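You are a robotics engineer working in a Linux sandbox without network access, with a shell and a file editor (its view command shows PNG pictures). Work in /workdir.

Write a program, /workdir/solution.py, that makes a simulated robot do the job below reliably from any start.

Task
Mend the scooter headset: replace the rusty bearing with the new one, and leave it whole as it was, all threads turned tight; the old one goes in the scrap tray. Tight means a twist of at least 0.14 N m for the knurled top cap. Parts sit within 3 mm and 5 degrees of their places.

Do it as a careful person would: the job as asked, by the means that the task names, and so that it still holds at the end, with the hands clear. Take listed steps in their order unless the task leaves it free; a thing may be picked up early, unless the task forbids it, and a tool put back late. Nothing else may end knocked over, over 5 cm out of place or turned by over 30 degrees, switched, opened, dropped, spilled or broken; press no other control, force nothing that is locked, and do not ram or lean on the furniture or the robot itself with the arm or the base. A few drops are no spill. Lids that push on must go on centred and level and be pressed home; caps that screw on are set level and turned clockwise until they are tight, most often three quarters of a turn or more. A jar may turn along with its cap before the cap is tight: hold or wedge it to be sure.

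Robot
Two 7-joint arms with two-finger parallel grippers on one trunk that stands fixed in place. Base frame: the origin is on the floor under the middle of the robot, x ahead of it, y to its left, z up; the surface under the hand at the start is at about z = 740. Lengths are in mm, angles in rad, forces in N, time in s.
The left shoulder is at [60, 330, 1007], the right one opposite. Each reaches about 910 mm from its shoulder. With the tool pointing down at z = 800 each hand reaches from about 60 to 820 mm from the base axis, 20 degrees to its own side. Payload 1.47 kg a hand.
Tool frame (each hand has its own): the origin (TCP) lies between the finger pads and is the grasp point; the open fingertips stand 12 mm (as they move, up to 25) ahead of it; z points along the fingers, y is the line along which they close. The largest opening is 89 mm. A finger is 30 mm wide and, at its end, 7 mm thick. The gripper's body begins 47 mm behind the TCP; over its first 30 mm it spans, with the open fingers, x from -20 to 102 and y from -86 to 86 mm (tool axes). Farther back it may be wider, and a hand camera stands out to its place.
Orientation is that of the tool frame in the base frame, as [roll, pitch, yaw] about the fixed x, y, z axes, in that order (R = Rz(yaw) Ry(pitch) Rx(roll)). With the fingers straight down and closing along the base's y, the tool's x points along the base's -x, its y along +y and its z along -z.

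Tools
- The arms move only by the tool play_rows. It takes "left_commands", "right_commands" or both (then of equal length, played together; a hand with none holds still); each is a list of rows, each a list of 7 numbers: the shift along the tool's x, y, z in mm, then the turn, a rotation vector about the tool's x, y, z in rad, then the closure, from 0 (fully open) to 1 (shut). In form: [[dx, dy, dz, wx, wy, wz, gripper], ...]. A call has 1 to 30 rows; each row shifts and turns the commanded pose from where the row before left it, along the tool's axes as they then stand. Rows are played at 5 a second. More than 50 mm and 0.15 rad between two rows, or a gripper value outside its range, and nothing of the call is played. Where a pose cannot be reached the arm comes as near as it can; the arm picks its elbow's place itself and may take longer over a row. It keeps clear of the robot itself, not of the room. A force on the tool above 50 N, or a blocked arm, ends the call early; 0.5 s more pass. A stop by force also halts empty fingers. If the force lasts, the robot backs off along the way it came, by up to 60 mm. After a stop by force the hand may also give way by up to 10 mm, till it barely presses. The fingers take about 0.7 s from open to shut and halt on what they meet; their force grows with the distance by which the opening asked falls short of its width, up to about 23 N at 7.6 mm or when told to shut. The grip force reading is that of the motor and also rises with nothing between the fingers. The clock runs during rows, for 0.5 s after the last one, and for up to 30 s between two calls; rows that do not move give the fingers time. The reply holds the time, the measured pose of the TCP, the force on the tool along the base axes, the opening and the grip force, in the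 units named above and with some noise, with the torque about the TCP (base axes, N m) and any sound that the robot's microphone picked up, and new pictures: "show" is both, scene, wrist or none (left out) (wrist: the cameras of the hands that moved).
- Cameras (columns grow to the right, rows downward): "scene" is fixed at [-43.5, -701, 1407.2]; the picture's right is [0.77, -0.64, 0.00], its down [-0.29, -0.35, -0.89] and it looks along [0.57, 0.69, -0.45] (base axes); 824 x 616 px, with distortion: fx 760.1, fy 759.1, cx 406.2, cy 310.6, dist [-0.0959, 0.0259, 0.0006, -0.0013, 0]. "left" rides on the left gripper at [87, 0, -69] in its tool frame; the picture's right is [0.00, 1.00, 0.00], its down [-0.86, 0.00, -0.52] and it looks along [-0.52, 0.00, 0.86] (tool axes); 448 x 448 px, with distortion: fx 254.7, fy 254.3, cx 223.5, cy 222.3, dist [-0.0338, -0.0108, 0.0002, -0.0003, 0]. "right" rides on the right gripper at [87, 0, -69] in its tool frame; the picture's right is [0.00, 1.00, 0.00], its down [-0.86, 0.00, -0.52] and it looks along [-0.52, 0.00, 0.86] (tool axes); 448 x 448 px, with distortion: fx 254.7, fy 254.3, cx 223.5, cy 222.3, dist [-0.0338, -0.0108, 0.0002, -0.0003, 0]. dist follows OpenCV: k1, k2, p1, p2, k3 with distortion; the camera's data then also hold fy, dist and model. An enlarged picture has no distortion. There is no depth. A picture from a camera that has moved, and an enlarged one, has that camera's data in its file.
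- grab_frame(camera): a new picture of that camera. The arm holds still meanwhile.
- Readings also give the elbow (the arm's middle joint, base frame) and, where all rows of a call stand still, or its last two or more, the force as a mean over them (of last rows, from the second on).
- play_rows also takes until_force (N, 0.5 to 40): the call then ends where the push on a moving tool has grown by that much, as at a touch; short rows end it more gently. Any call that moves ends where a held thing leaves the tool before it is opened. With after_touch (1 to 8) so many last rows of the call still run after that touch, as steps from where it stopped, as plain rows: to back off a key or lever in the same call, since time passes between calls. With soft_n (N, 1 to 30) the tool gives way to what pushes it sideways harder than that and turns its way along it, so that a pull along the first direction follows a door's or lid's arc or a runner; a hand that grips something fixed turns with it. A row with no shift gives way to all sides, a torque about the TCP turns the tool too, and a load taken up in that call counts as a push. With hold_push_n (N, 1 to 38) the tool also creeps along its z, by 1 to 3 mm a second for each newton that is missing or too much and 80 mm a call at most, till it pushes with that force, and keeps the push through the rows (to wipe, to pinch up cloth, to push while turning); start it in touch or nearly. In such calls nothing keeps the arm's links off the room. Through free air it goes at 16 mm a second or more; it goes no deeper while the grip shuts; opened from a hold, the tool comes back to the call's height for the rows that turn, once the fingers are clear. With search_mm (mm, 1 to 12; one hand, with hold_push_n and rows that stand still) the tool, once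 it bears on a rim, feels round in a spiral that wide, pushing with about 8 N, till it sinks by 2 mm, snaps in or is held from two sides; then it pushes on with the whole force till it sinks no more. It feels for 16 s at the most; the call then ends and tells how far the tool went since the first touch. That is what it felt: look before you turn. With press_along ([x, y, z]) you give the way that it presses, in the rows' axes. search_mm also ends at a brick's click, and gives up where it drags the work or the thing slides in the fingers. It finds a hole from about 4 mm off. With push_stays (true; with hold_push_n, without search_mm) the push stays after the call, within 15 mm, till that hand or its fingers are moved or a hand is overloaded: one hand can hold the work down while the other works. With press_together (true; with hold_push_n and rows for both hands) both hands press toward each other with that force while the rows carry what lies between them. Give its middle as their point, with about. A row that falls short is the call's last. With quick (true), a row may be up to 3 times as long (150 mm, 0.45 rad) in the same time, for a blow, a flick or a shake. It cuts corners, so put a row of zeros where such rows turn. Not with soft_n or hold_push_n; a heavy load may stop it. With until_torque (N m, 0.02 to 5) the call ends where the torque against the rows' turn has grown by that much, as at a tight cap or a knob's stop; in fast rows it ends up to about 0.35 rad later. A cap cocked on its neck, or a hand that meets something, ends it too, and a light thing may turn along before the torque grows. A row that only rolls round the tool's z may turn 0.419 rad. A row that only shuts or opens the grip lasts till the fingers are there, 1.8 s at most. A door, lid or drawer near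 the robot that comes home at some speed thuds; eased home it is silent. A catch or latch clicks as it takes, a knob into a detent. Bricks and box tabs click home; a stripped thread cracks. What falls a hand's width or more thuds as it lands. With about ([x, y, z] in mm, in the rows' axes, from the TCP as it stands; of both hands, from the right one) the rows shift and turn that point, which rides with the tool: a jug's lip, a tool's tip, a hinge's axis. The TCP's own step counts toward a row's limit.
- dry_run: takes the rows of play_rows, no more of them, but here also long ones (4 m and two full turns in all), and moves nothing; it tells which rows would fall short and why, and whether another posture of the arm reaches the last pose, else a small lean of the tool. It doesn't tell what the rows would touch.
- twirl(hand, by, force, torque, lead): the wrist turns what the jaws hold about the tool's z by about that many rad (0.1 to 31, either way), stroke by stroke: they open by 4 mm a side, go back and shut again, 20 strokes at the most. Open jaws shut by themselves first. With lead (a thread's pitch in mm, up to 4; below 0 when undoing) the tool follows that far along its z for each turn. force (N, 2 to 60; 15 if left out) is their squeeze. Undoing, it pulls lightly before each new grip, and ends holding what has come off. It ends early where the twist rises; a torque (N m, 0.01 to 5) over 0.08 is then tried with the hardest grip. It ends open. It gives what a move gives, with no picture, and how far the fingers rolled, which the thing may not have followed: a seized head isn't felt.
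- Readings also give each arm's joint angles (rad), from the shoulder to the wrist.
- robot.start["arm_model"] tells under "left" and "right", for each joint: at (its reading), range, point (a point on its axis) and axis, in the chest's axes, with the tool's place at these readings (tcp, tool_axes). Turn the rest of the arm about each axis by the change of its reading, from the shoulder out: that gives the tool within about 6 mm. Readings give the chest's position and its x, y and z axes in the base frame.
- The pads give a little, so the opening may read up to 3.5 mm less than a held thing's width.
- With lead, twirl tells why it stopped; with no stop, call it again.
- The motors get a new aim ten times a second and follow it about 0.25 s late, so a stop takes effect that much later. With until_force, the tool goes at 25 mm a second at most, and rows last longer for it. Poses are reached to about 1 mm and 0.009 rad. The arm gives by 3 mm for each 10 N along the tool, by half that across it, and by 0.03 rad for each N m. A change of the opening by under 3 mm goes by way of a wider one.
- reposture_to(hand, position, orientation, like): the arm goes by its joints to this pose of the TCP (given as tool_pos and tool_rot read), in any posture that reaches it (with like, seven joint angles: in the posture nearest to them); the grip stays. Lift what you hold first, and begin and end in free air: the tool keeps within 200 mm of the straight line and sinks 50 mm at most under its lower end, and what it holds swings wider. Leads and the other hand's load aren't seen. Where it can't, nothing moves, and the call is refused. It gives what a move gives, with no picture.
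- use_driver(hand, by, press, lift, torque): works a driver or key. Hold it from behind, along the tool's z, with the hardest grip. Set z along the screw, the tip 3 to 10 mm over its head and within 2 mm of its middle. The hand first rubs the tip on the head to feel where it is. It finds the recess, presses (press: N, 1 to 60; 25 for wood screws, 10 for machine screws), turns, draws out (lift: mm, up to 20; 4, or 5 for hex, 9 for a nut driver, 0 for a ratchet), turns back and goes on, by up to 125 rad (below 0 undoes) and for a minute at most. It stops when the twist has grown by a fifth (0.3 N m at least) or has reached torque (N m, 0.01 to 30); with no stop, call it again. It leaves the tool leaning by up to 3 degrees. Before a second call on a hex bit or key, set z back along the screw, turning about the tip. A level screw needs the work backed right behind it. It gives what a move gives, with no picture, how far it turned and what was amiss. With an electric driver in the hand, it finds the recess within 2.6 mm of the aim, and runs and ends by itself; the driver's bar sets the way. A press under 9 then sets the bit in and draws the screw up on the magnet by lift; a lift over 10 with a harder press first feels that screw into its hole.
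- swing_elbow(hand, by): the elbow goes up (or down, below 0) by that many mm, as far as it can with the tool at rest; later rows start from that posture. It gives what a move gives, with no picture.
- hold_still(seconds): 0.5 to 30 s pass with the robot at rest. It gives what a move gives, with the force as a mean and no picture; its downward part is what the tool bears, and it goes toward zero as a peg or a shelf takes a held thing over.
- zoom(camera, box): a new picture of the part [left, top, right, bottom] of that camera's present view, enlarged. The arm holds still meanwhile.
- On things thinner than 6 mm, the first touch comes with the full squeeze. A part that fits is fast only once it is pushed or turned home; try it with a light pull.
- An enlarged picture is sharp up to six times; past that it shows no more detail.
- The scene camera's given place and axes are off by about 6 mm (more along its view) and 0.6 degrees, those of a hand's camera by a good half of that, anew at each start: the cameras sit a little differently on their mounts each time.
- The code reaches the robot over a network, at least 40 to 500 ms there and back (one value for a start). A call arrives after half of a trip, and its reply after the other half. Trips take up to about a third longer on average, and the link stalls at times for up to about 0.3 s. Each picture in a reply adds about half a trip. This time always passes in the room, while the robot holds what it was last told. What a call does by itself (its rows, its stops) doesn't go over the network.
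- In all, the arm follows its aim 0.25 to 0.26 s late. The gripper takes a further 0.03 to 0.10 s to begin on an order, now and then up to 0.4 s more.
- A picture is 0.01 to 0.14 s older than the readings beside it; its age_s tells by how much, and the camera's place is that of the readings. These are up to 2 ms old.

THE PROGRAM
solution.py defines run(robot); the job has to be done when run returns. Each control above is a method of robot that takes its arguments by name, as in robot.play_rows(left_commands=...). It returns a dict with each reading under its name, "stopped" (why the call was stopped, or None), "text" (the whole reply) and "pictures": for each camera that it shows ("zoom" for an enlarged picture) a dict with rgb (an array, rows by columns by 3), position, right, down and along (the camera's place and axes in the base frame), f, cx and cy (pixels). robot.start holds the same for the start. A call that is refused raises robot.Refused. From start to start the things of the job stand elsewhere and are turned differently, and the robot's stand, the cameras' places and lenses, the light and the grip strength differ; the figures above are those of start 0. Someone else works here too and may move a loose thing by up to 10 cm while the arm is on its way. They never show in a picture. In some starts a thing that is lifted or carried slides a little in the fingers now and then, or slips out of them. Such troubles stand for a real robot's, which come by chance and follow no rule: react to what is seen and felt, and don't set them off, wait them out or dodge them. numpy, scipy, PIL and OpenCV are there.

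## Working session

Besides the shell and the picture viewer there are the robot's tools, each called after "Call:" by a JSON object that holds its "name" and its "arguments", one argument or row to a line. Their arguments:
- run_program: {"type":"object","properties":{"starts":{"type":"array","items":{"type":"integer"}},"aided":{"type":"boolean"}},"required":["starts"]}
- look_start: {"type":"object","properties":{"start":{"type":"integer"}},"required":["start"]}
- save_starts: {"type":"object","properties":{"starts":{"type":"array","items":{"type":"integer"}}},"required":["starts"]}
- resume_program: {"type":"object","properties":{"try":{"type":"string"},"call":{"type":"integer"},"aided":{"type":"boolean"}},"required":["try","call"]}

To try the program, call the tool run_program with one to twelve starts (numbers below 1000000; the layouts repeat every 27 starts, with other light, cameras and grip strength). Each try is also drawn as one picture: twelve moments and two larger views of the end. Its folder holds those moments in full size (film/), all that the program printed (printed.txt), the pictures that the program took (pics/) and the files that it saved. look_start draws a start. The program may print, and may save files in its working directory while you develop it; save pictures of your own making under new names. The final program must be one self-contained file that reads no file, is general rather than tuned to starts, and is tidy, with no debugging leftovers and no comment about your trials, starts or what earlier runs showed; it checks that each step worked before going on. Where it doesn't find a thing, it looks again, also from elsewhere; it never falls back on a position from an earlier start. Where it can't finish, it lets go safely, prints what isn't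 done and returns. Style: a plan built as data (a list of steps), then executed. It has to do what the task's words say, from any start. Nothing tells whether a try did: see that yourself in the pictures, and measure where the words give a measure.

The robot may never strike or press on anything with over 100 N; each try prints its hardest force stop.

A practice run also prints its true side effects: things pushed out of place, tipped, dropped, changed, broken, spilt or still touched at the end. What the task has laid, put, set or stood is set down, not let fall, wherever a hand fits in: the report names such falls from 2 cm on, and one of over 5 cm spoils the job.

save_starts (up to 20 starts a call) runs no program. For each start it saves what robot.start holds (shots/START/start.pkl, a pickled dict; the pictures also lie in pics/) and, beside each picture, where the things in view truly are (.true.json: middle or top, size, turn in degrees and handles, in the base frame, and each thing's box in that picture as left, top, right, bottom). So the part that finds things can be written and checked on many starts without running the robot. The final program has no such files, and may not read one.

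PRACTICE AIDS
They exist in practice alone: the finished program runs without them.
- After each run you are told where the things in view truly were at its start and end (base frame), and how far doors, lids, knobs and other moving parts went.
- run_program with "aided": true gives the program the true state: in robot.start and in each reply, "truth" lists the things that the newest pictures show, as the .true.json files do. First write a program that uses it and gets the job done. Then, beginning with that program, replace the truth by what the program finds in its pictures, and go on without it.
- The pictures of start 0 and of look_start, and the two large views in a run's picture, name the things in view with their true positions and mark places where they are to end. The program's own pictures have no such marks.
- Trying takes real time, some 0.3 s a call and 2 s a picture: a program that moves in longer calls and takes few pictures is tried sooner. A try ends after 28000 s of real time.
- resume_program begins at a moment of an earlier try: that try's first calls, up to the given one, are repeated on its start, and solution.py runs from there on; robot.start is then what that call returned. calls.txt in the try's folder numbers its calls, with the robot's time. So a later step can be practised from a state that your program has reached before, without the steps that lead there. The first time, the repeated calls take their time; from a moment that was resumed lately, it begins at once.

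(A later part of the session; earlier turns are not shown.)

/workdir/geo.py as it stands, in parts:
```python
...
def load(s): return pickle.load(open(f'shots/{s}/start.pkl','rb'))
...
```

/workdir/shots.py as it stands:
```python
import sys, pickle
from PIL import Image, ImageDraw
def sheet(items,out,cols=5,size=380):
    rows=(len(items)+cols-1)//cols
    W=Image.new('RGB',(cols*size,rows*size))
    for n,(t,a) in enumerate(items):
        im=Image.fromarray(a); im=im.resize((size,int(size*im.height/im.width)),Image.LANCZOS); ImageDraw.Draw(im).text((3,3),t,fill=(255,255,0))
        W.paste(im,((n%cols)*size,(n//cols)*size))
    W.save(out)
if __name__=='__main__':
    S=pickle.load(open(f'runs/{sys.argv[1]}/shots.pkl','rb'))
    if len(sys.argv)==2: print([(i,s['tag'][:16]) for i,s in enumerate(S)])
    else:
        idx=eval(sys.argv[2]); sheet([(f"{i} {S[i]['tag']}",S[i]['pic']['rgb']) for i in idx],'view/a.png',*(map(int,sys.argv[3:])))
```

Call:
{"name": "run_program", "arguments": {
  "starts": [9,11,15,18,25,1,20,5],
  "aided": true
}}

```text
start 9: the program ran to its end; ended at 342 s after 249 calls; force stops 0; side effects: none; picture: runs/013_start9/film.png
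truly, at the start (base frame, mm): new bearing middle [311.0, 166.0, 766.0], turned -90.0 degrees; black dust cover middle [471.0, 16.0, 993.0], turned -90.0 degrees; gold headset spacer middle [471.0, 16.0, 1004.0], turned -90.0 degrees; purple headset spacer middle [471.0, 16.0, 1013.0], turned -90.0 degrees; orange bar clamp middle [471.0, 11.0, 1038.0], turned -90.0 degrees; knurled top cap middle [471.0, 16.0, 1059.0], turned -90.0 degrees; rusty bearing middle [471.0, 16.0, 981.0], turned -90.0 degrees; scrap tray top [303.0, 22.0, 756.0], turned 103.0 degrees; teal scooter middle [471.0, -194.0, 906.0], turned -90.0 degrees
truly, at the end (base frame, mm): new bearing middle [311.0, 166.0, 766.0], turned -90.0 degrees; blue centring ring middle [412.0, -634.0, 744.0], turned -163.0 degrees; black dust cover middle [320.0, -406.0, 757.0], turned -142.0 degrees; gold headset spacer middle [320.0, -348.0, 757.0], turned -131.0 degrees; purple headset spacer middle [321.0, -289.0, 757.0], turned -114.0 degrees; orange bar clamp middle [322.0, -230.0, 772.0], turned -106.0 degrees; knurled top cap middle [320.0, -173.0, 765.0], turned -15.0 degrees; rusty bearing middle [470.0, 16.0, 981.0], turned -90.0 degrees; scrap tray top [303.0, 22.0, 756.0], turned 103.0 degrees; teal scooter middle [471.0, -194.0, 906.0], turned -90.0 degrees; red towel middle [425.0, -809.0, 759.0], its own corners [[330.0, -860.0, 758.0], [354.0, -728.0, 743.0], [364.0, -731.0, 758.0], [449.0, -880.0, 781.0]], 29% lying open; repair board middle [396.0, -64.0, 787.0], turned -90.0 degrees
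   SHORT 278.5 [  0.  -1. 106.] [-2.7, 1.888, 1.909, 2.941, -0.843, 1.302, -0.628] ["right hand out of reach, approached as far as the arm can: row 5 (row 5: the arm would meet the robot's body; short by 30.0 mm and 0.0 rad)", "right joints allow a turn about the tool's z of: [0.0, -2.443]"]
   SHORT 280.3 [  1.  -1. 157.] [-2.698, 1.887, 1.909, 2.939, -0.841, 1.302, -0.628] ["right hand out of reach, approached as far as the arm can: row 1 (row 1: the arm would meet the robot's body; short by 39.0 mm and 0.0 rad)", "right joints allow a turn about the tool's z of: [0.0, -2.443]"]
   SHORT 282.5 [-1.  0. 14.] [-2.66, 2.039, 1.864, 2.934, -0.946, 1.422, -0.553] ["right joints allow a turn about the tool's z of: [0.0, -2.443]"]
   SHORT 285.6 [  1.  -2. 109.] [-2.693, 1.876, 1.918, 2.936, -0.831, 1.295, -0.63] ["right hand out of reach, approached as far as the arm can: row 1 (row 1: the arm would meet the robot's body; short by 10.0 mm and 0.0 rad)", "right joints allow a turn about the tool's z of: [0.0, -2.443]"]
   SHORT 309.4 [  1.   1. 101.] [-2.88, 1.84, 1.873, 2.937, -0.881, 1.243, -0.62] ["right hand out of reach, approached as far as the arm can: row 5 (row 5: the arm would meet the robot's body; short by 24.0 mm and 0.0 rad)", "right joints allow a turn about the tool's z of: [0.0, -2.443]"]
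   SHORT 311.2 [  1.   0. 150.] [-2.88, 1.84, 1.874, 2.936, -0.881, 1.243, -0.62] ["right hand out of reach, approached as far as the arm can: row 1 (row 1: the arm would meet the robot's body; short by 37.0 mm and 0.0 rad)", "right joints allow a turn about the tool's z of: [0.0, -2.443]"]
   SHORT 313.1 [-1. -0. 12.] [-2.847, 2.016, 1.812, 2.929, -1.011, 1.386, -0.546] ["right hand out of reach, approached as far as the arm can: row 5 (row 5: the arm would meet the robot's body; short by 3.0 mm and 0.0 rad)", "right joints allow a turn about the tool's z of: [0.0, -2.443]"]
   SHORT 315.7 [  1.   2. 102.] [-2.868, 1.857, 1.874, 2.932, -0.888, 1.258, -0.613] ["right hand out of reach, approached as far as the arm can: row 1 (row 1: the arm would meet the robot's body; short by 9.0 mm and 0.0 rad)", "right joints allow a turn about the tool's z of: [0.0, -2.443]"]
   STOP 339.9 stopped in row 5 (right hand): the held thing left the tool; the commanded pose is now the measured one
   LOST carried 341.9 {'name': 'blue centring ring', 'centre': [412.0, -634.0, 744.0], 'size': [38.0, 37.0, 9.0], 'yaw': -163.0, 'tilt': 180, 'foot_top_z': [740.0, 749.0]}
ENDED lost

start 11: the program ran to its end; ended at 652 s after 466 calls; force stops 0; side effects: top cap is still touched; picture: runs/013_start11/film.png
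truly, at the start (base frame, mm): new bearing middle [411.0, 216.0, 766.0], turned -90.0 degrees; black dust cover middle [571.0, 66.0, 993.0], turned -90.0 degrees; gold headset spacer middle [571.0, 66.0, 1004.0], turned -90.0 degrees; purple headset spacer middle [571.0, 66.0, 1013.0], turned -90.0 degrees; orange bar clamp middle [571.0, 61.0, 1038.0], turned -90.0 degrees; knurled top cap middle [571.0, 67.0, 1059.0], turned -90.0 degrees; rusty bearing middle [571.0, 66.0, 981.0], turned -90.0 degrees; scrap tray top [556.0, 276.0, 756.0], turned 90.0 degrees; teal scooter middle [571.0, -144.0, 906.0], turned -90.0 degrees
truly, at the end (base frame, mm): new bearing middle [570.0, 66.0, 981.0], turned -90.0 degrees; black dust cover middle [570.0, 67.0, 993.0], turned -90.0 degrees; gold headset spacer middle [570.0, 67.0, 1003.0], turned -90.0 degrees; purple headset spacer middle [570.0, 66.0, 1013.0], turned -91.0 degrees; orange bar clamp middle [570.0, 61.0, 1038.0], turned -90.0 degrees; knurled top cap middle [570.0, 66.0, 1064.0], turned 14.0 degrees; rusty bearing middle [556.0, 275.0, 760.0], turned -159.0 degrees; scrap tray top [556.0, 276.0, 756.0], turned 90.0 degrees; teal scooter middle [571.0, -144.0, 906.0], turned -90.0 degrees; repair board middle [496.0, -14.0, 787.0], turned -90.0 degrees; scrap tray middle [556.0, 276.0, 764.0], turned -90.0 degrees
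stow 1.4 None [0.648, -0.093, -0.115, 0.684, -0.017, 2.546, -2.621]
   SHORT 173.8 [-3.  3.  7.] [0.763, 0.665, -0.024, 0.754, -0.187, 1.648, 1.285] ["right joints allow a turn about the tool's z of: [1.92, -4.538]"]
strokes 11
knurled top cap joints [0.255, 0.038, 0.318, 2.398, 0.284, 0.614, -1.227]
blue centring ring joints [-0.044, -0.192, -0.377, 2.759, 1.197, 0.742, -2.314]
rusty bearing joints [1.234, 0.932, -0.435, 1.358, -0.497, 0.3, 1.148]
new bearing joints [0.414, 0.724, 0.651, 1.881, 1.307, 0.105, -2.04]
fit new bearing True [ 0.  0. -0.] [ 0.3 -0.3  0.6]
      [570.0, 66.0, 981.0] 0 -90.0
fit blue centring ring False [ 0.4  0.9 -0.2] [-0.6 -0.4  3.5]
      [571.0, 67.0, 987.0] 0 -90.0
fit black dust cover True [-0.3 -0.1 -1.1] [ 0.   0.  -0.4]
      [570.0, 67.0, 993.0] 0 -89.0
fit gold headset spacer True [-0.7  1.4  0.2] [ 1.2 -0.4  1.7]
      [570.0, 67.0, 1004.0] 0 -90.0
fit purple headset spacer True [-2.3 -0.3  0.8] [1.9 1.5 1.2]
      [570.0, 66.0, 1014.0] 0 -91.0
fit orange bar clamp True [-0.6  0.   1.6] [ 1.2  0.1 -0.4]
      [570.0, 61.0, 1038.0] 0 -90.0
   SHORT 643.3 [-5. -4. -0.] [0.531, 0.805, 0.14, 0.438, 0.106, 1.834, -1.213] ['right hand out of reach, approached as far as the arm can: row 14 (row 14: the arm is stretched; short by 8.0 mm and 0.017 rad)', "right joints allow a turn about the tool's z of: [4.363, -1.92]"]
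fit knurled top cap True [-0.6 -0.3  4.2] [ 0.   0.8 -0.4]
FINISHED

start 15: the program ran to its end; ended at 739 s after 465 calls; force stops 0; side effects: top cap is still touched; picture: runs/013_start15/film.png
truly, at the start (base frame, mm): new bearing middle [461.0, 116.0, 766.0], turned -90.0 degrees; black dust cover middle [621.0, -34.0, 993.0], turned -90.0 degrees; gold headset spacer middle [621.0, -34.0, 1004.0], turned -90.0 degrees; purple headset spacer middle [621.0, -34.0, 1013.0], turned -90.0 degrees; orange bar clamp middle [621.0, -39.0, 1038.0], turned -90.0 degrees; knurled top cap middle [621.0, -34.0, 1059.0], turned -90.0 degrees; rusty bearing middle [621.0, -34.0, 981.0], turned -90.0 degrees; scrap tray top [623.0, 102.0, 756.0], turned 173.0 degrees
truly, at the end (base frame, mm): new bearing middle [621.0, -34.0, 981.0], turned -90.0 degrees; black dust cover middle [621.0, -33.0, 993.0], turned -87.0 degrees; gold headset spacer middle [621.0, -34.0, 1004.0], turned -88.0 degrees; purple headset spacer middle [621.0, -34.0, 1013.0], turned -88.0 degrees; orange bar clamp middle [621.0, -39.0, 1038.0], turned -90.0 degrees; knurled top cap middle [620.0, -34.0, 1064.0], turned 7.0 degrees; rusty bearing middle [623.0, 102.0, 760.0], turned -167.0 degrees; scrap tray top [623.0, 102.0, 756.0], turned 173.0 degrees; teal scooter middle [621.0, -244.0, 906.0], turned -90.0 degrees; scrap tray middle [623.0, 102.0, 764.0], turned -7.0 degrees; repair board middle [546.0, -114.0, 787.0], turned -90.0 degrees; headset leaflet middle [907.0, -155.0, 873.0], turned -94.0 degrees
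stow 2.0 None [0.592, -0.096, -0.072, 0.693, -0.01, 2.543, -2.627]
strokes 11
knurled top cap joints [0.403, 0.017, -0.079, 2.412, 0.319, 0.625, -1.267]
   SHORT 389.3 [4. 0. 5.] [0.279, 0.354, -0.068, 1.374, 0.824, 1.307, -1.538] ["right joints allow a turn about the tool's z of: [4.538, -1.571]"]
blue centring ring joints [-0.007, 0.035, -0.576, 2.538, 1.299, 0.792, -2.316]
   SHORT 429.7 [ 6. -3.  2.] [0.281, 0.354, -0.077, 1.382, 0.829, 1.304, -1.546] ["right joints allow a turn about the tool's z of: [4.538, -1.571]"]
rusty bearing joints [1.194, 0.75, -0.616, 1.754, -0.674, 0.134, 1.358]
new bearing joints [0.714, 0.52, 0.002, 2.011, 1.522, 0.567, -2.199]
fit new bearing True [ 1.1 -0.4  0.3] [-0.7  0.9  0.8]
      [621.0, -34.0, 981.0] 0 -90.0
fit blue centring ring True [-0.1  0.1 -0.2] [ 0.7 -0.4  0.3]
      [621.0, -33.0, 987.0] 0 -87.0
   SHORT 551.3 [-3.  3.  4.] [0.094, -0.557, -0.482, 2.267, 0.525, 1.089, -1.342] ["right joints allow a turn about the tool's z of: [4.712, -2.967]"]
fit black dust cover True [ 0.3  0.  -0.5] [0.3 0.2 0.7]
      [621.0, -34.0, 993.0] 0 -86.0
   SHORT 597.7 [ 1. -4. -3.] [0.415, 0.119, -0.744, 2.564, 1.405, 0.829, -2.449] ["right joints allow a turn about the tool's z of: [5.411, -0.524]"]
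fit gold headset spacer True [ 0.1 -0.6 -0.1] [ 0.8 -0.2  1.7]
      [621.0, -33.0, 1004.0] 0 -87.0
fit purple headset spacer True [-1.1  0.5  1.7] [ 0.5 -0.8  0.4]
      [620.0, -33.0, 1014.0] 0 -88.0
fit orange bar clamp True [ 0.6 -0.3  6.9] [-0.3 -2.1 -2.8]
      [621.0, -39.0, 1038.0] 0 -90.0
fit knurled top cap True [-0.4 -0.6  4.2] [0.1 0.3 0.3]
FINISHED

start 18: the program ran to its end; ended at 651 s after 502 calls; force stops 0; side effects: top cap is still touched; picture: runs/013_start18/film.png
truly, at the start (base frame, mm): new bearing middle [411.0, 216.0, 766.0], turned -90.0 degrees; black dust cover middle [571.0, 66.0, 993.0], turned -90.0 degrees; gold headset spacer middle [571.0, 66.0, 1004.0], turned -90.0 degrees; purple headset spacer middle [571.0, 66.0, 1013.0], turned -90.0 degrees; orange bar clamp middle [571.0, 61.0, 1038.0], turned -90.0 degrees; knurled top cap middle [571.0, 66.0, 1059.0], turned -90.0 degrees; rusty bearing middle [571.0, 66.0, 981.0], turned -90.0 degrees; scrap tray top [419.0, 48.0, 756.0], turned 38.0 degrees
truly, at the end (base frame, mm): new bearing middle [571.0, 66.0, 981.0], turned -97.0 degrees; black dust cover middle [570.0, 66.0, 993.0], turned -86.0 degrees; gold headset spacer middle [570.0, 66.0, 1004.0], turned -89.0 degrees; purple headset spacer middle [570.0, 66.0, 1013.0], turned -88.0 degrees; orange bar clamp middle [570.0, 61.0, 1038.0], turned -89.0 degrees; knurled top cap middle [570.0, 66.0, 1064.0], turned 5.0 degrees; rusty bearing middle [421.0, 47.0, 760.0], turned -85.0 degrees; scrap tray top [419.0, 48.0, 756.0], turned 38.0 degrees; teal scooter middle [571.0, -144.0, 906.0], turned -90.0 degrees; repair board middle [496.0, -14.0, 787.0], turned -90.0 degrees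; scrap tray middle [419.0, 48.0, 764.0], turned -142.0 degrees; headset leaflet middle [870.0, -124.0, 873.0], turned -84.0 degrees
stow 1.6 None [0.518, -0.091, -0.019, 0.682, 0.002, 2.548, -2.642]
strokes 11
knurled top cap joints [0.237, -0.068, 0.206, 2.508, 0.335, 0.621, -1.302]
   SHORT 306.1 [-6.  0.  1.] [0.337, 0.26, 0.134, 1.541, 0.764, 1.075, -1.396] ["right joints allow a turn about the tool's z of: [4.538, -1.745]"]
   SHORT 323.9 [-5.  1.  0.] [-0.148, -0.689, -0.279, 2.416, 0.613, 1.199, -1.447] ["right joints allow a turn about the tool's z of: [4.887, -2.967]"]
blue centring ring joints [0.136, -0.18, -0.698, 2.724, 1.185, 0.693, -2.3]
   SHORT 394.3 [-5.  0.  4.] [0.461, 0.183, 0.208, 2.328, 1.422, 0.567, -2.152] ["right joints allow a turn about the tool's z of: [5.236, -0.873]"]
rusty bearing joints [0.461, 0.183, 0.208, 2.328, 1.422, 0.567, -2.152]
new bearing joints [0.419, 0.719, 0.637, 1.885, 1.267, 0.12, -2.004]
   OFF arrived new bearing 424.6 [-0.8  0.  -2. ] tilt 1 w 41.2
fit new bearing True [1.5 0.2 1.8] [ 0.3 -0.7  0.6]
      [571.0, 66.0, 981.0] 0 -97.0
   SHORT 442.7 [5. 3. 2.] [-0.248, -0.628, -0.302, 2.344, 0.611, 1.194, -1.428] ["right joints allow a turn about the tool's z of: [4.712, -2.967]"]
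fit blue centring ring True [-0.1 -0.9 -0.3] [0.3 1.5 1.3]
      [570.0, 66.0, 987.0] 0 -89.0
   SHORT 496.0 [-1.  3. -6.] [0.323, 0.281, 0.157, 1.531, 0.75, 1.059, -1.389] ["right joints allow a turn about the tool's z of: [4.538, -1.745]"]
fit black dust cover True [-0.7 -0.1 15.7] [-0.4  1.2  0.5]
  refit black dust cover False [-1.5  0.3 -1.1] [0.6 1.3 4.4]
      [570.0, 66.0, 993.0] 0 -86.0
fit gold headset spacer True [ 0.3 -0.3 57.7] [0.1 0.5 0.7]
  refit gold headset spacer True [0.  0.4 1.6] [1.5 2.3 1.2]
      [570.0, 66.0, 1004.0] 0 -89.0
fit purple headset spacer True [ 0.1  0.1 -0.4] [1.  0.3 0.5]
      [571.0, 66.0, 1014.0] 0 -87.0
fit orange bar clamp True [-0.2  0.5 36.9] [ 1.2  0.  -0.7]
  refit orange bar clamp True [-0.3 -0.1  1.2] [ 0.7 -1.4  0.6]
      [570.0, 61.0, 1038.0] 0 -89.0
   SHORT 643.8 [-5. -2. -3.] [0.534, 0.813, 0.15, 0.429, 0.091, 1.834, -1.216] ['right hand out of reach, approached as far as the arm can: row 15 (row 15: the arm is stretched; short by 7.0 mm and 0.017 rad)', "right joints allow a turn about the tool's z of: [4.363, -1.92]"]
fit knurled top cap True [-0.7  0.7  6.5] [0.1 3.  0.5]
FINISHED

start 25: the program ran to its end; ended at 281 s after 167 calls; force stops 1, the hardest at 50 N; side effects: purple head spacer is still touched; picture: runs/013_start25/film.png
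truly, at the start (base frame, mm): new bearing middle [311.0, 166.0, 766.0], turned -90.0 degrees; black dust cover middle [471.0, 16.0, 993.0], turned -90.0 degrees; gold headset spacer middle [471.0, 16.0, 1004.0], turned -90.0 degrees; purple headset spacer middle [471.0, 16.0, 1013.0], turned -90.0 degrees; orange bar clamp middle [471.0, 11.0, 1038.0], turned -90.0 degrees; knurled top cap middle [471.0, 16.0, 1059.0], turned -90.0 degrees; rusty bearing middle [471.0, 16.0, 981.0], turned -90.0 degrees; scrap tray top [300.0, 58.0, 756.0], turned -171.0 degrees; teal scooter middle [471.0, -194.0, 906.0], turned -90.0 degrees
truly, at the end (base frame, mm): new bearing middle [311.0, 166.0, 766.0], turned -90.0 degrees; black dust cover middle [471.0, 16.0, 993.0], turned -90.0 degrees; gold headset spacer middle [471.0, 16.0, 1004.0], turned -90.0 degrees; purple headset spacer middle [323.0, -286.0, 779.0], turned -116.0 degrees; orange bar clamp middle [320.0, -237.0, 772.0], turned -105.0 degrees; knurled top cap middle [320.0, -174.0, 765.0], turned -20.0 degrees; rusty bearing middle [471.0, 16.0, 981.0], turned -90.0 degrees; scrap tray top [300.0, 58.0, 756.0], turned -171.0 degrees; teal scooter middle [471.0, -194.0, 906.0], turned -90.0 degrees; repair board middle [396.0, -64.0, 787.0], turned -90.0 degrees; scrap tray middle [300.0, 58.0, 764.0], turned 9.0 degrees; steering board middle [501.0, -64.0, 536.0], turned -90.0 degrees; headset leaflet middle [740.0, -168.0, 873.0], turned -106.0 degrees
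stow 2.1 None [0.534, -0.091, -0.026, 0.684, -0.002, 2.546, -2.632]
strokes 11
   SHORT 207.3 [2. 3. 4.] [0.182, -0.471, 0.281, 2.847, 0.49, 0.71, -1.429] ["right joints allow a turn about the tool's z of: [4.887, -2.793]"]
knurled top cap joints [0.182, -0.471, 0.281, 2.847, 0.49, 0.71, -1.428]
   SHORT 223.2 [4. 0. 6.] [0.375, -0.094, 0.059, 1.944, 0.834, 1.075, -1.47] ["right joints allow a turn about the tool's z of: [4.538, -1.571]"]
   OFF carried purple headset spacer 278.8 [0.2 1.4 1.6] tilt 0 w 35.0
   STOP 280.5 stopped in row 2 (right hand): the force on the tool passed its limit at 50 N (the readings are from after the stop); the commanded pose is now the measured one
ENDED hard stop

start 1: the program ran to its end; ended at 616 s after 447 calls; force stops 1, the hardest at 62 N; side effects: bar clamp is still touched; picture: runs/013_start1/film.png
truly, at the start (base frame, mm): new bearing middle [361.0, 116.0, 766.0], turned -90.0 degrees; black dust cover middle [521.0, -34.0, 993.0], turned -90.0 degrees; gold headset spacer middle [521.0, -34.0, 1004.0], turned -90.0 degrees; purple headset spacer middle [521.0, -34.0, 1013.0], turned -90.0 degrees; orange bar clamp middle [521.0, -39.0, 1038.0], turned -90.0 degrees; knurled top cap middle [521.0, -34.0, 1059.0], turned -90.0 degrees; rusty bearing middle [521.0, -34.0, 981.0], turned -90.0 degrees; scrap tray top [478.0, 123.0, 756.0], turned -154.0 degrees; teal scooter middle [521.0, -244.0, 906.0], turned -90.0 degrees
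truly, at the end (base frame, mm): new bearing middle [521.0, -34.0, 981.0], turned -90.0 degrees; black dust cover middle [521.0, -34.0, 993.0], turned -78.0 degrees; gold headset spacer middle [521.0, -34.0, 1004.0], turned -79.0 degrees; purple headset spacer middle [521.0, -34.0, 1014.0], turned 0.0 degrees; orange bar clamp middle [374.0, -223.0, 775.0], turned -14.0 degrees; knurled top cap middle [369.0, -161.0, 765.0], turned -14.0 degrees; rusty bearing middle [480.0, 126.0, 760.0], turned -152.0 degrees; scrap tray top [478.0, 123.0, 756.0], turned -154.0 degrees; repair board middle [446.0, -114.0, 787.0], turned -90.0 degrees; teal scooter middle [521.0, -244.0, 906.0], turned -90.0 degrees; scrap tray middle [478.0, 123.0, 764.0], turned 26.0 degrees; headset leaflet middle [786.0, -212.0, 873.0], turned -92.0 degrees
stow 1.4 None [0.553, -0.096, -0.042, 0.693, -0.007, 2.543, -2.635]
strokes 11
knurled top cap joints [0.183, -0.278, 0.223, 2.716, 0.417, 0.634, -1.381]
   WIDTH orange bar clamp 53.0
   OFF lifted orange bar clamp 232.3 [-5.3  0.8  0.4] tilt 1 w 53.0
   OFF carried orange bar clamp 237.7 [-5.2  2.1  1.2] tilt 1 w 53.0
   OFF carried gold headset spacer 305.5 [-0.5 -0.2  1.9] tilt 1 w 36.2
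   SHORT 315.1 [ 4.  2. -2.] [-0.075, -0.855, -0.323, 2.478, 0.52, 1.255, -1.361] ["right joints allow a turn about the tool's z of: [4.887, -3.142]"]
   SHORT 318.3 [-3. -5.  1.] [0.387, -0.019, -0.105, 1.861, 0.826, 1.182, -1.574] ["right joints allow a turn about the tool's z of: [4.538, -1.396]"]
blue centring ring joints [0.241, -0.494, -1.025, 2.88, 0.836, 0.482, -2.087]
rusty bearing joints [0.342, 0.48, 0.6, 2.044, -1.723, 0.604, 1.99]
   SHORT 427.1 [-4. -4.  1.] [0.763, 0.265, 0.136, 2.293, 1.712, 0.436, -2.271] ["right joints allow a turn about the tool's z of: [5.236, -0.698]"]
new bearing joints [0.759, 0.367, 0.133, 2.244, 1.817, 0.445, -2.388]
fit new bearing True [-0.8 -1.2  2.3] [-0.3  2.4 -0.4]
      [521.0, -34.0, 981.0] 0 -90.0
fit blue centring ring True [ 0.6 -0.2 61.6] [-0.9 -3.4 -0.1]
  refit blue centring ring True [-0.4  0.  48.9] [-0.2 -4.8 -1.2]
  refit blue centring ring True [ 0.9 -0.1 -0.5] [ 0.  -3.6  1.6]
      [521.0, -33.0, 987.0] 0 -79.0
fit black dust cover True [ 0.4 -0.1 -0.7] [-0.1 -0.5  0.2]
      [521.0, -33.0, 993.0] 0 -78.0
fit gold headset spacer True [-1.  -0.1 -0.2] [-0.6  0.7  0.6]
      [520.0, -34.0, 1004.0] 0 -79.0
   SHORT 590.6 [-4. -3. -4.] [0.518, -0.016, -0.23, 1.859, 0.817, 1.183, -1.566] ["right joints allow a turn about the tool's z of: [4.538, -1.396]"]
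fit purple headset spacer True [0.6 0.9 1.3] [-1.4 -0.4  1.4]
      [521.0, -34.0, 1014.0] 0 0.0
   MOVED orange bar clamp [ 370.6 -221.8  752. ] [ 365.90531301 -219.53912201  752.        ]
   SHORT 613.6 [ 8.  1. 13.] [0.66, -0.178, -0.702, 2.836, 1.312, 0.677, -2.522] ["right joints allow a turn about the tool's z of: [5.585, -0.524]"]
   SHORT 615.0 [ 9.  1. 11.] [0.663, -0.166, -0.703, 2.834, 1.34, 0.682, -2.545] ["right joints allow a turn about the tool's z of: [5.585, -0.524]"]
   STOP 615.9 stopped in row 1 (right hand): the force on the tool passed its limit at 62 N (the readings are from after the stop); the commanded pose is now the measured one
ENDED hard stop

start 20: the program ran to its end; ended at 663 s after 466 calls; force stops 0; side effects: top cap is still touched; picture: runs/013_start20/film.png
truly, at the start (base frame, mm): new bearing middle [461.0, 116.0, 766.0], turned -90.0 degrees; black dust cover middle [621.0, -34.0, 993.0], turned -90.0 degrees; gold headset spacer middle [621.0, -34.0, 1004.0], turned -90.0 degrees; purple headset spacer middle [621.0, -34.0, 1013.0], turned -90.0 degrees; orange bar clamp middle [621.0, -39.0, 1038.0], turned -90.0 degrees; knurled top cap middle [621.0, -33.0, 1059.0], turned -90.0 degrees; rusty bearing middle [621.0, -34.0, 981.0], turned -90.0 degrees; scrap tray top [583.0, 139.0, 756.0], turned 42.0 degrees
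truly, at the end (base frame, mm): new bearing middle [621.0, -34.0, 981.0], turned -91.0 degrees; black dust cover middle [620.0, -34.0, 993.0], turned -69.0 degrees; gold headset spacer middle [620.0, -33.0, 1003.0], turned -86.0 degrees; purple headset spacer middle [620.0, -34.0, 1013.0], turned -77.0 degrees; orange bar clamp middle [621.0, -39.0, 1038.0], turned -77.0 degrees; knurled top cap middle [620.0, -33.0, 1064.0], turned -1.0 degrees; rusty bearing middle [584.0, 140.0, 760.0], turned -155.0 degrees; scrap tray top [583.0, 139.0, 756.0], turned 42.0 degrees; teal scooter middle [621.0, -244.0, 906.0], turned -90.0 degrees; repair board middle [546.0, -114.0, 787.0], turned -90.0 degrees; scrap tray middle [583.0, 139.0, 764.0], turned -138.0 degrees; headset leaflet middle [898.0, -174.0, 873.0], turned -89.0 degrees
stow 1.6 None [0.506, -0.084, -0.002, 0.674, -0.003, 2.552, -2.639]
strokes 11
knurled top cap joints [0.014, 0.01, 0.302, 2.424, 0.3, 0.623, -1.264]
   OFF carried black dust cover 339.0 [-0.9 -0.6  2.1] tilt 1 w 47.6
blue centring ring joints [-0.276, 0.03, -0.297, 2.529, 1.299, 0.782, -2.307]
rusty bearing joints [1.033, 0.642, -0.328, 1.74, -1.096, 0.258, 1.632]
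new bearing joints [0.487, 0.534, 0.262, 2.012, 1.415, 0.464, -2.168]
fit new bearing True [0.9 0.5 0.8] [ 0.1 -0.4  0.5]
      [621.0, -33.0, 981.0] 0 -91.0
fit blue centring ring True [ 0.8 -1.  -0.8] [-0.3 -0.4  0.3]
      [621.0, -34.0, 987.0] 0 -77.0
fit black dust cover True [0.2 0.8 0.1] [-0.2 -0.3 -0.2]
      [621.0, -34.0, 993.0] 0 -69.0
fit gold headset spacer True [0.5 0.9 0.8] [-0.3 -1.1  0.5]
      [621.0, -33.0, 1004.0] 0 -86.0
fit purple headset spacer True [ 0.2 -0.3  1. ] [0.5 0.3 1. ]
      [621.0, -34.0, 1014.0] 0 -77.0
fit orange bar clamp True [ 0.3 -0.   0.9] [ 0.6 -0.3 -0.5]
      [622.0, -39.0, 1038.0] 0 -76.0
fit knurled top cap True [-0.6  0.5  4.5] [ 0.9 -0.6  0.6]
FINISHED

start 5: the program ran to its end; ended at 373 s after 220 calls; force stops 0; side effects: none; picture: runs/013_start5/film.png
truly, at the start (base frame, mm): new bearing middle [311.0, 166.0, 766.0], turned -90.0 degrees; black dust cover middle [471.0, 16.0, 993.0], turned -90.0 degrees; gold headset spacer middle [471.0, 16.0, 1004.0], turned -90.0 degrees; purple headset spacer middle [471.0, 16.0, 1013.0], turned -90.0 degrees; orange bar clamp middle [471.0, 11.0, 1038.0], turned -90.0 degrees; knurled top cap middle [471.0, 16.0, 1059.0], turned -90.0 degrees; rusty bearing middle [471.0, 16.0, 981.0], turned -90.0 degrees; scrap tray top [439.0, 169.0, 756.0], turned 10.0 degrees
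truly, at the end (base frame, mm): new bearing middle [311.0, 166.0, 766.0], turned -90.0 degrees; blue centring ring middle [471.0, 16.0, 987.0], turned -90.0 degrees; black dust cover middle [349.0, -122.0, 757.0], turned -79.0 degrees; gold headset spacer middle [318.0, -289.0, 757.0], turned -116.0 degrees; purple headset spacer middle [322.0, -231.0, 757.0], turned -104.0 degrees; orange bar clamp middle [321.0, -181.0, 772.0], turned -94.0 degrees; knurled top cap middle [312.0, -114.0, 764.0], turned -11.0 degrees; rusty bearing middle [471.0, 16.0, 981.0], turned -90.0 degrees; scrap tray top [439.0, 169.0, 756.0], turned 10.0 degrees; teal scooter middle [471.0, -194.0, 906.0], turned -90.0 degrees; repair board middle [396.0, -64.0, 787.0], turned -90.0 degrees; headset leaflet middle [772.0, -219.0, 873.0], turned -100.0 degrees
obot's body; short by 37.0 mm and 0.0 rad)", "right joints allow a turn about the tool's z of: [0.0, -2.443]"]
   SHORT 296.7 [ 0.  1. 14.] [-2.255, 2.054, 1.599, 2.936, -1.187, 1.403, -0.592] ["right hand out of reach, approached as far as the arm can: row 6 (row 6: the arm would meet the robot's body; short by 3.0 mm and 0.0 rad)", "right joints allow a turn about the tool's z of: [0.0, -2.443]"]
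   SHORT 300.9 [ 2. -3. 56.] [-2.258, 2.047, 1.609, 2.936, -1.176, 1.403, -0.602] ["right hand out of reach, approached as far as the arm can: row 2 (row 2: the arm would meet the robot's body; short by 29.0 mm and 0.0 rad)", "right joints allow a turn about the tool's z of: [0.0, -2.443]"]
   SHORT 307.7 [-4. -6.  2.] [-0.99, 1.009, 1.934, 2.016, -0.534, 0.908, -0.548] ["right joints allow a turn about the tool's z of: [4.363, -2.793]"]
   SHORT 328.0 [ 5.  1. -2.] [-2.068, 1.646, 2.456, 2.56, -0.485, 1.361, -0.4] ["right joints allow a turn about the tool's z of: [4.363, -2.967]"]
   SHORT 329.9 [ -3.   3. 117.] [-2.489, 1.759, 1.995, 2.943, -0.707, 1.211, -0.679] ["right hand out of reach, approached as far as the arm can: row 5 (row 5: the arm would meet the robot's body; short by 39.0 mm and 0.0 rad)", "right joints allow a turn about the tool's z of: [0.0, -2.443]"]
   SHORT 332.5 [ -3.   3. 167.] [-2.487, 1.759, 1.995, 2.941, -0.707, 1.211, -0.677] ["right hand out of reach, approached as far as the arm can: row 1 (row 1: the arm would meet the robot's body; short by 32.0 mm and 0.0 rad)", "right joints allow a turn about the tool's z of: [0.0, -2.443]"]
   SHORT 338.6 [ -4.   1. 109.] [-2.45, 1.918, 1.915, 2.937, -0.853, 1.328, -0.595] ["right hand out of reach, approached as far as the arm can: row 1 (row 1: the arm would meet the robot's body; short by 10.0 mm and 0.0 rad)", "right joints allow a turn about the tool's z of: [0.0, -2.443]"]
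   WIDTH black dust cover 46.4
   STOP 366.4 stopped in row 7 (right hand): the held thing left the tool; the commanded pose is now the measured one
   SHORT 369.1 [31. 76. 92.] [-2.286, 2.019, 1.782, 2.932, -1.162, 1.323, -0.384] ["right hand out of reach, approached as far as the arm can: row 7 (row 7: the arm would meet the robot's body; short by 12.0 mm and 0.017 rad)", "right joints allow a turn about the tool's z of: [0.0, -2.618]"]
   LOST carried 372.0 {'name': 'black dust cover', 'centre': [349.0, -122.0, 757.0], 'size': [48.0, 48.0, 11.0], 'yaw': -79.0, 'tilt': 180, 'foot_top_z': [752.0, 763.0]}
ENDED lost
```

```bash
cd /workdir
ls runs/013_start9 runs/013_start9/film | tr '\n' ' '; for s in 9 5; do head -4 runs/013_start$s/printed.txt | cut -c1-200; done; python3 - <<'E'
import pickle,sys
sys.path.insert(0,'.')
from shots import sheet
it=[]
for r,tags in (('9',['lifted:blue','lost-wide']),('5',['lifted:black','lost-wide']),('1',['lifted:knurled','stack:orange']),('20',['lifted:knurled','stack:orange'])):
    S=pickle.load(open(f'runs/013_start{r}/shots.pkl','rb'))
    for t in tags:
        s=[s for s in S if s['tag'].startswith(t)][0]; it.append((r+' '+s['tag'],s['pic']['rgb']))
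from PIL import Image
import numpy as np,glob
for r in ('9','25','5','1'):
    f=sorted(glob.glob(f'runs/013_start{r}/film/*.png'))
    if f: it.append((r+' film',np.array(Image.open(f[-1 if r in('25','1') else -3]).convert('RGB'))))
sheet(it,'view/a.png',4,420)
E
```

```text
runs/013_start9: calls.txt film film.png pics printed.txt shots.pkl solution.py  runs/013_start9/film: 00_0s.png 01_17s.png 02_49s.png 03_71s.png 04_92s.png 05_114s.png 06_145s.png 07_170s.png 08_205s.png 09_244s.png 10_304s.png 11_342s.png stow 1.3 None [0.515, -0.091, -0.014, 0.684, 0.0, 2.546, -2.639]
strokes 11
knurled top cap joints [-1.854, 0.766, 2.147, 2.852, -0.648, 0.771, -0.613]
   SHORT 220.2 [ 1.  1. 49.] [-2.224, 2.019, 1.684, 2.932, -1.121, 1.374, -0.569] ["right hand out of reach, approached as far as the arm can: row 6 (row 6: the arm would meet the robot's body; short 
stow 2.0 None [0.529, -0.093, -0.026, 0.686, 0.002, 2.545, -2.634]
strokes 11
knurled top cap joints [-1.621, 0.531, 2.142, 2.763, -0.469, 0.618, -0.635]
   SHORT 233.4 [ 3. -2.  3.] [-1.021, 0.864, 1.892, 1.998, -0.342, 0.853, -0.686] ["right joints allow a turn about the tool's z of: [4.363, -2.793]"]
```

View /workdir/view/a.png

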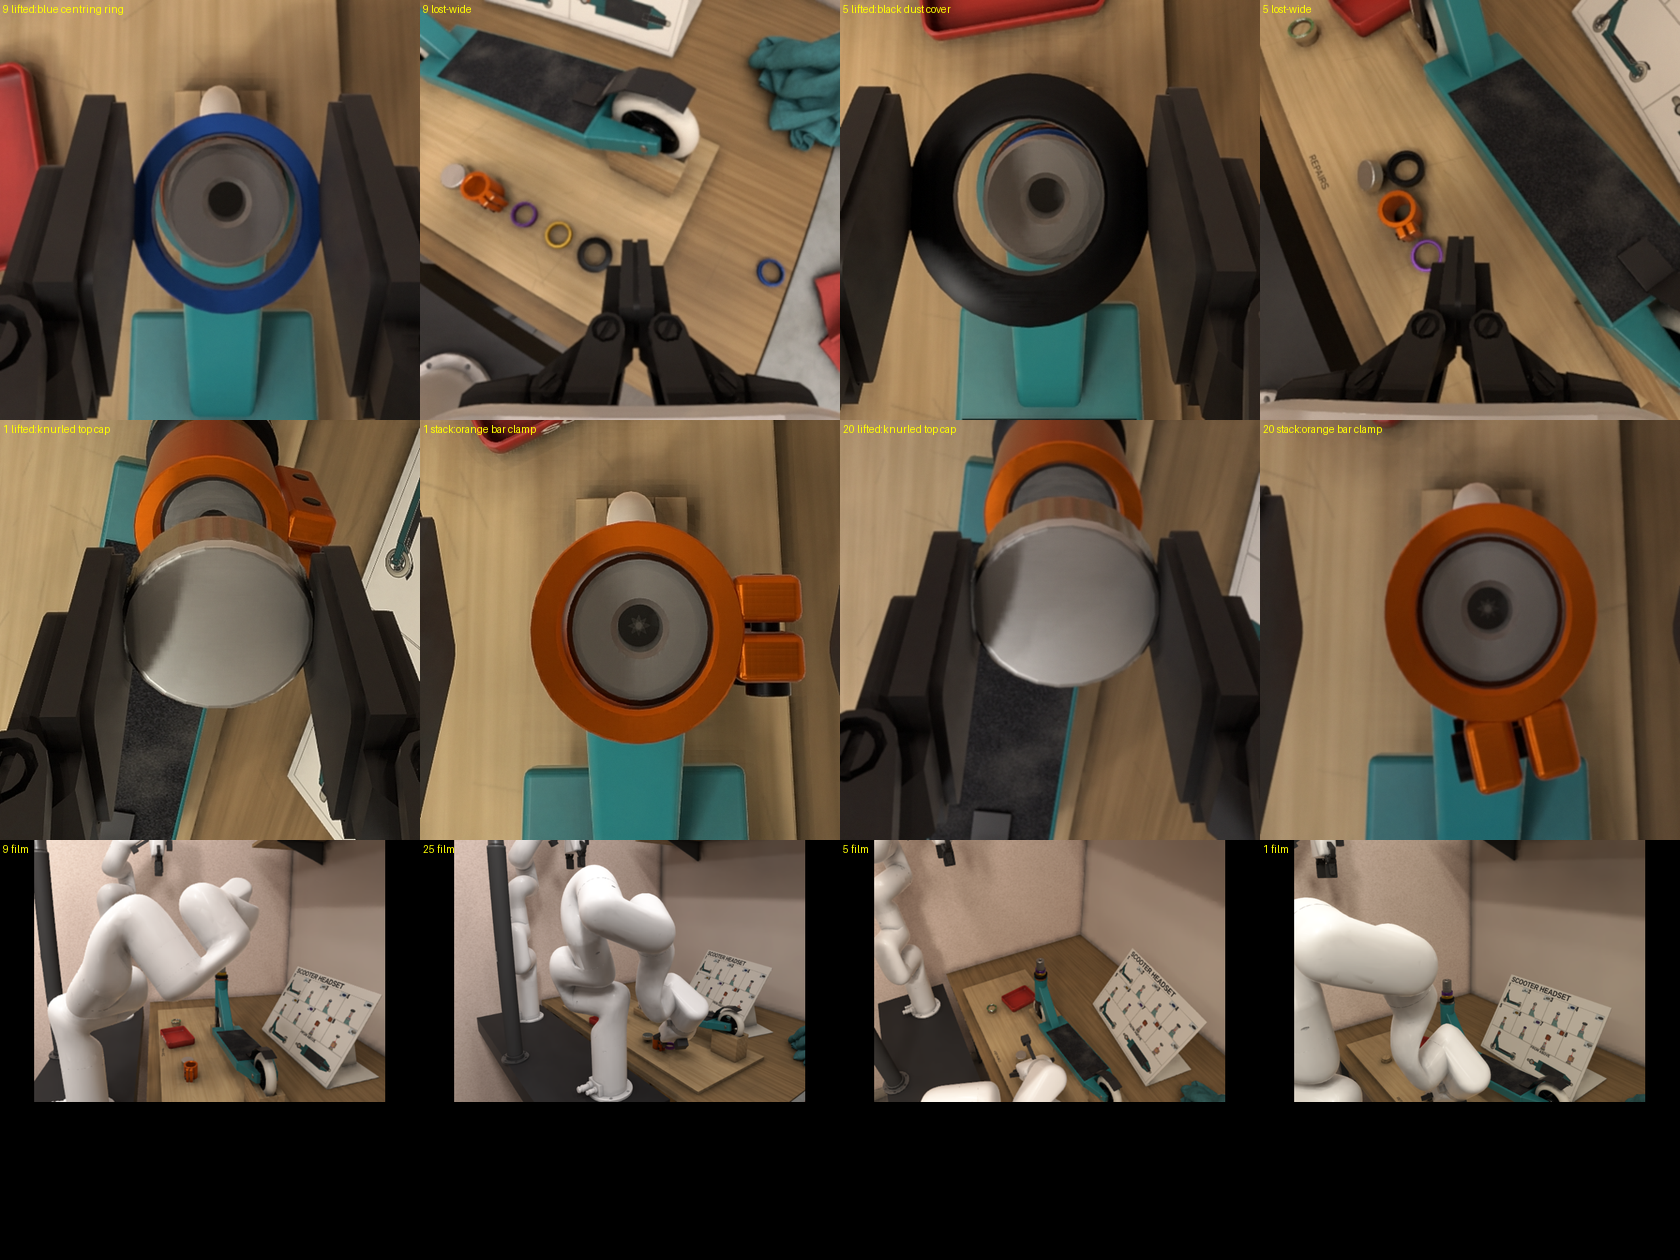

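```bash
cd /workdir; ls -la; nproc; free -g
```

```text
total 92
drwxr-xr-x  7 agent agent  4096 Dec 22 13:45 .
drwxr-xr-x 22 root  root   4096 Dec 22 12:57 ..
-rw-r--r--  1 agent agent  1852 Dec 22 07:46 geo.py
-rw-r--r--  1 agent agent  4972 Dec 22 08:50 lib0.py
-rw-r--r--  1 agent agent   596 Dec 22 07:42 mont.py
drwxr-xr-x  2 agent agent  4096 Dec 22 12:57 pics
-rw-r--r--  1 agent agent 12635 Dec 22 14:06 proto.py
drwxr-xr-x 20 agent agent  4096 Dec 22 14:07 runs
drwxr-xr-x 29 agent agent  4096 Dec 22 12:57 shots
-rw-r--r--  1 agent agent   726 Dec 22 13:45 shots.py
-rw-r--r--  1 agent agent 12635 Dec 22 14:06 solution.py
drwxr-xr-x  3 agent agent  4096 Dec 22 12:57 start0
-rw-r--r--  1 agent agent   663 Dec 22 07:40 summ.py
-rw-r--r--  1 agent agent   991 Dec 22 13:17 t1.py
drwxr-xr-x  2 agent agent  4096 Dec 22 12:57 view
# notes (mm)
board top 752; steerer top 1057; cap 1046-1072 (head 14, D38, pitch 1, free after ~3.5 turns), clamp 1018-1058 D40 lugs -y,
purple 1008.5-1018 D36, gold 998.7-1008.5, cover 988-999 D48, blue 983-992 D37, bearing 977-986 D42; new bearing on stand foot 762; tray floor 756, rim 777, 130x100
right arm does all, tool(heading,45) camera up, sharp pad corner at tool (-15,0,tip(w)); left wall ~Y0+530 (left forearm bulges ~130)
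opening only w+12 gives a harmless 'held thing left the tool' stop later; w+18 fine
main.py = program, dev.py = debug harness; cat both > solution.py for tests
2
               total        used        free      shared  buff/cache   available
Mem:               3           0           3           0           0           3
Swap:              0           0           0
```

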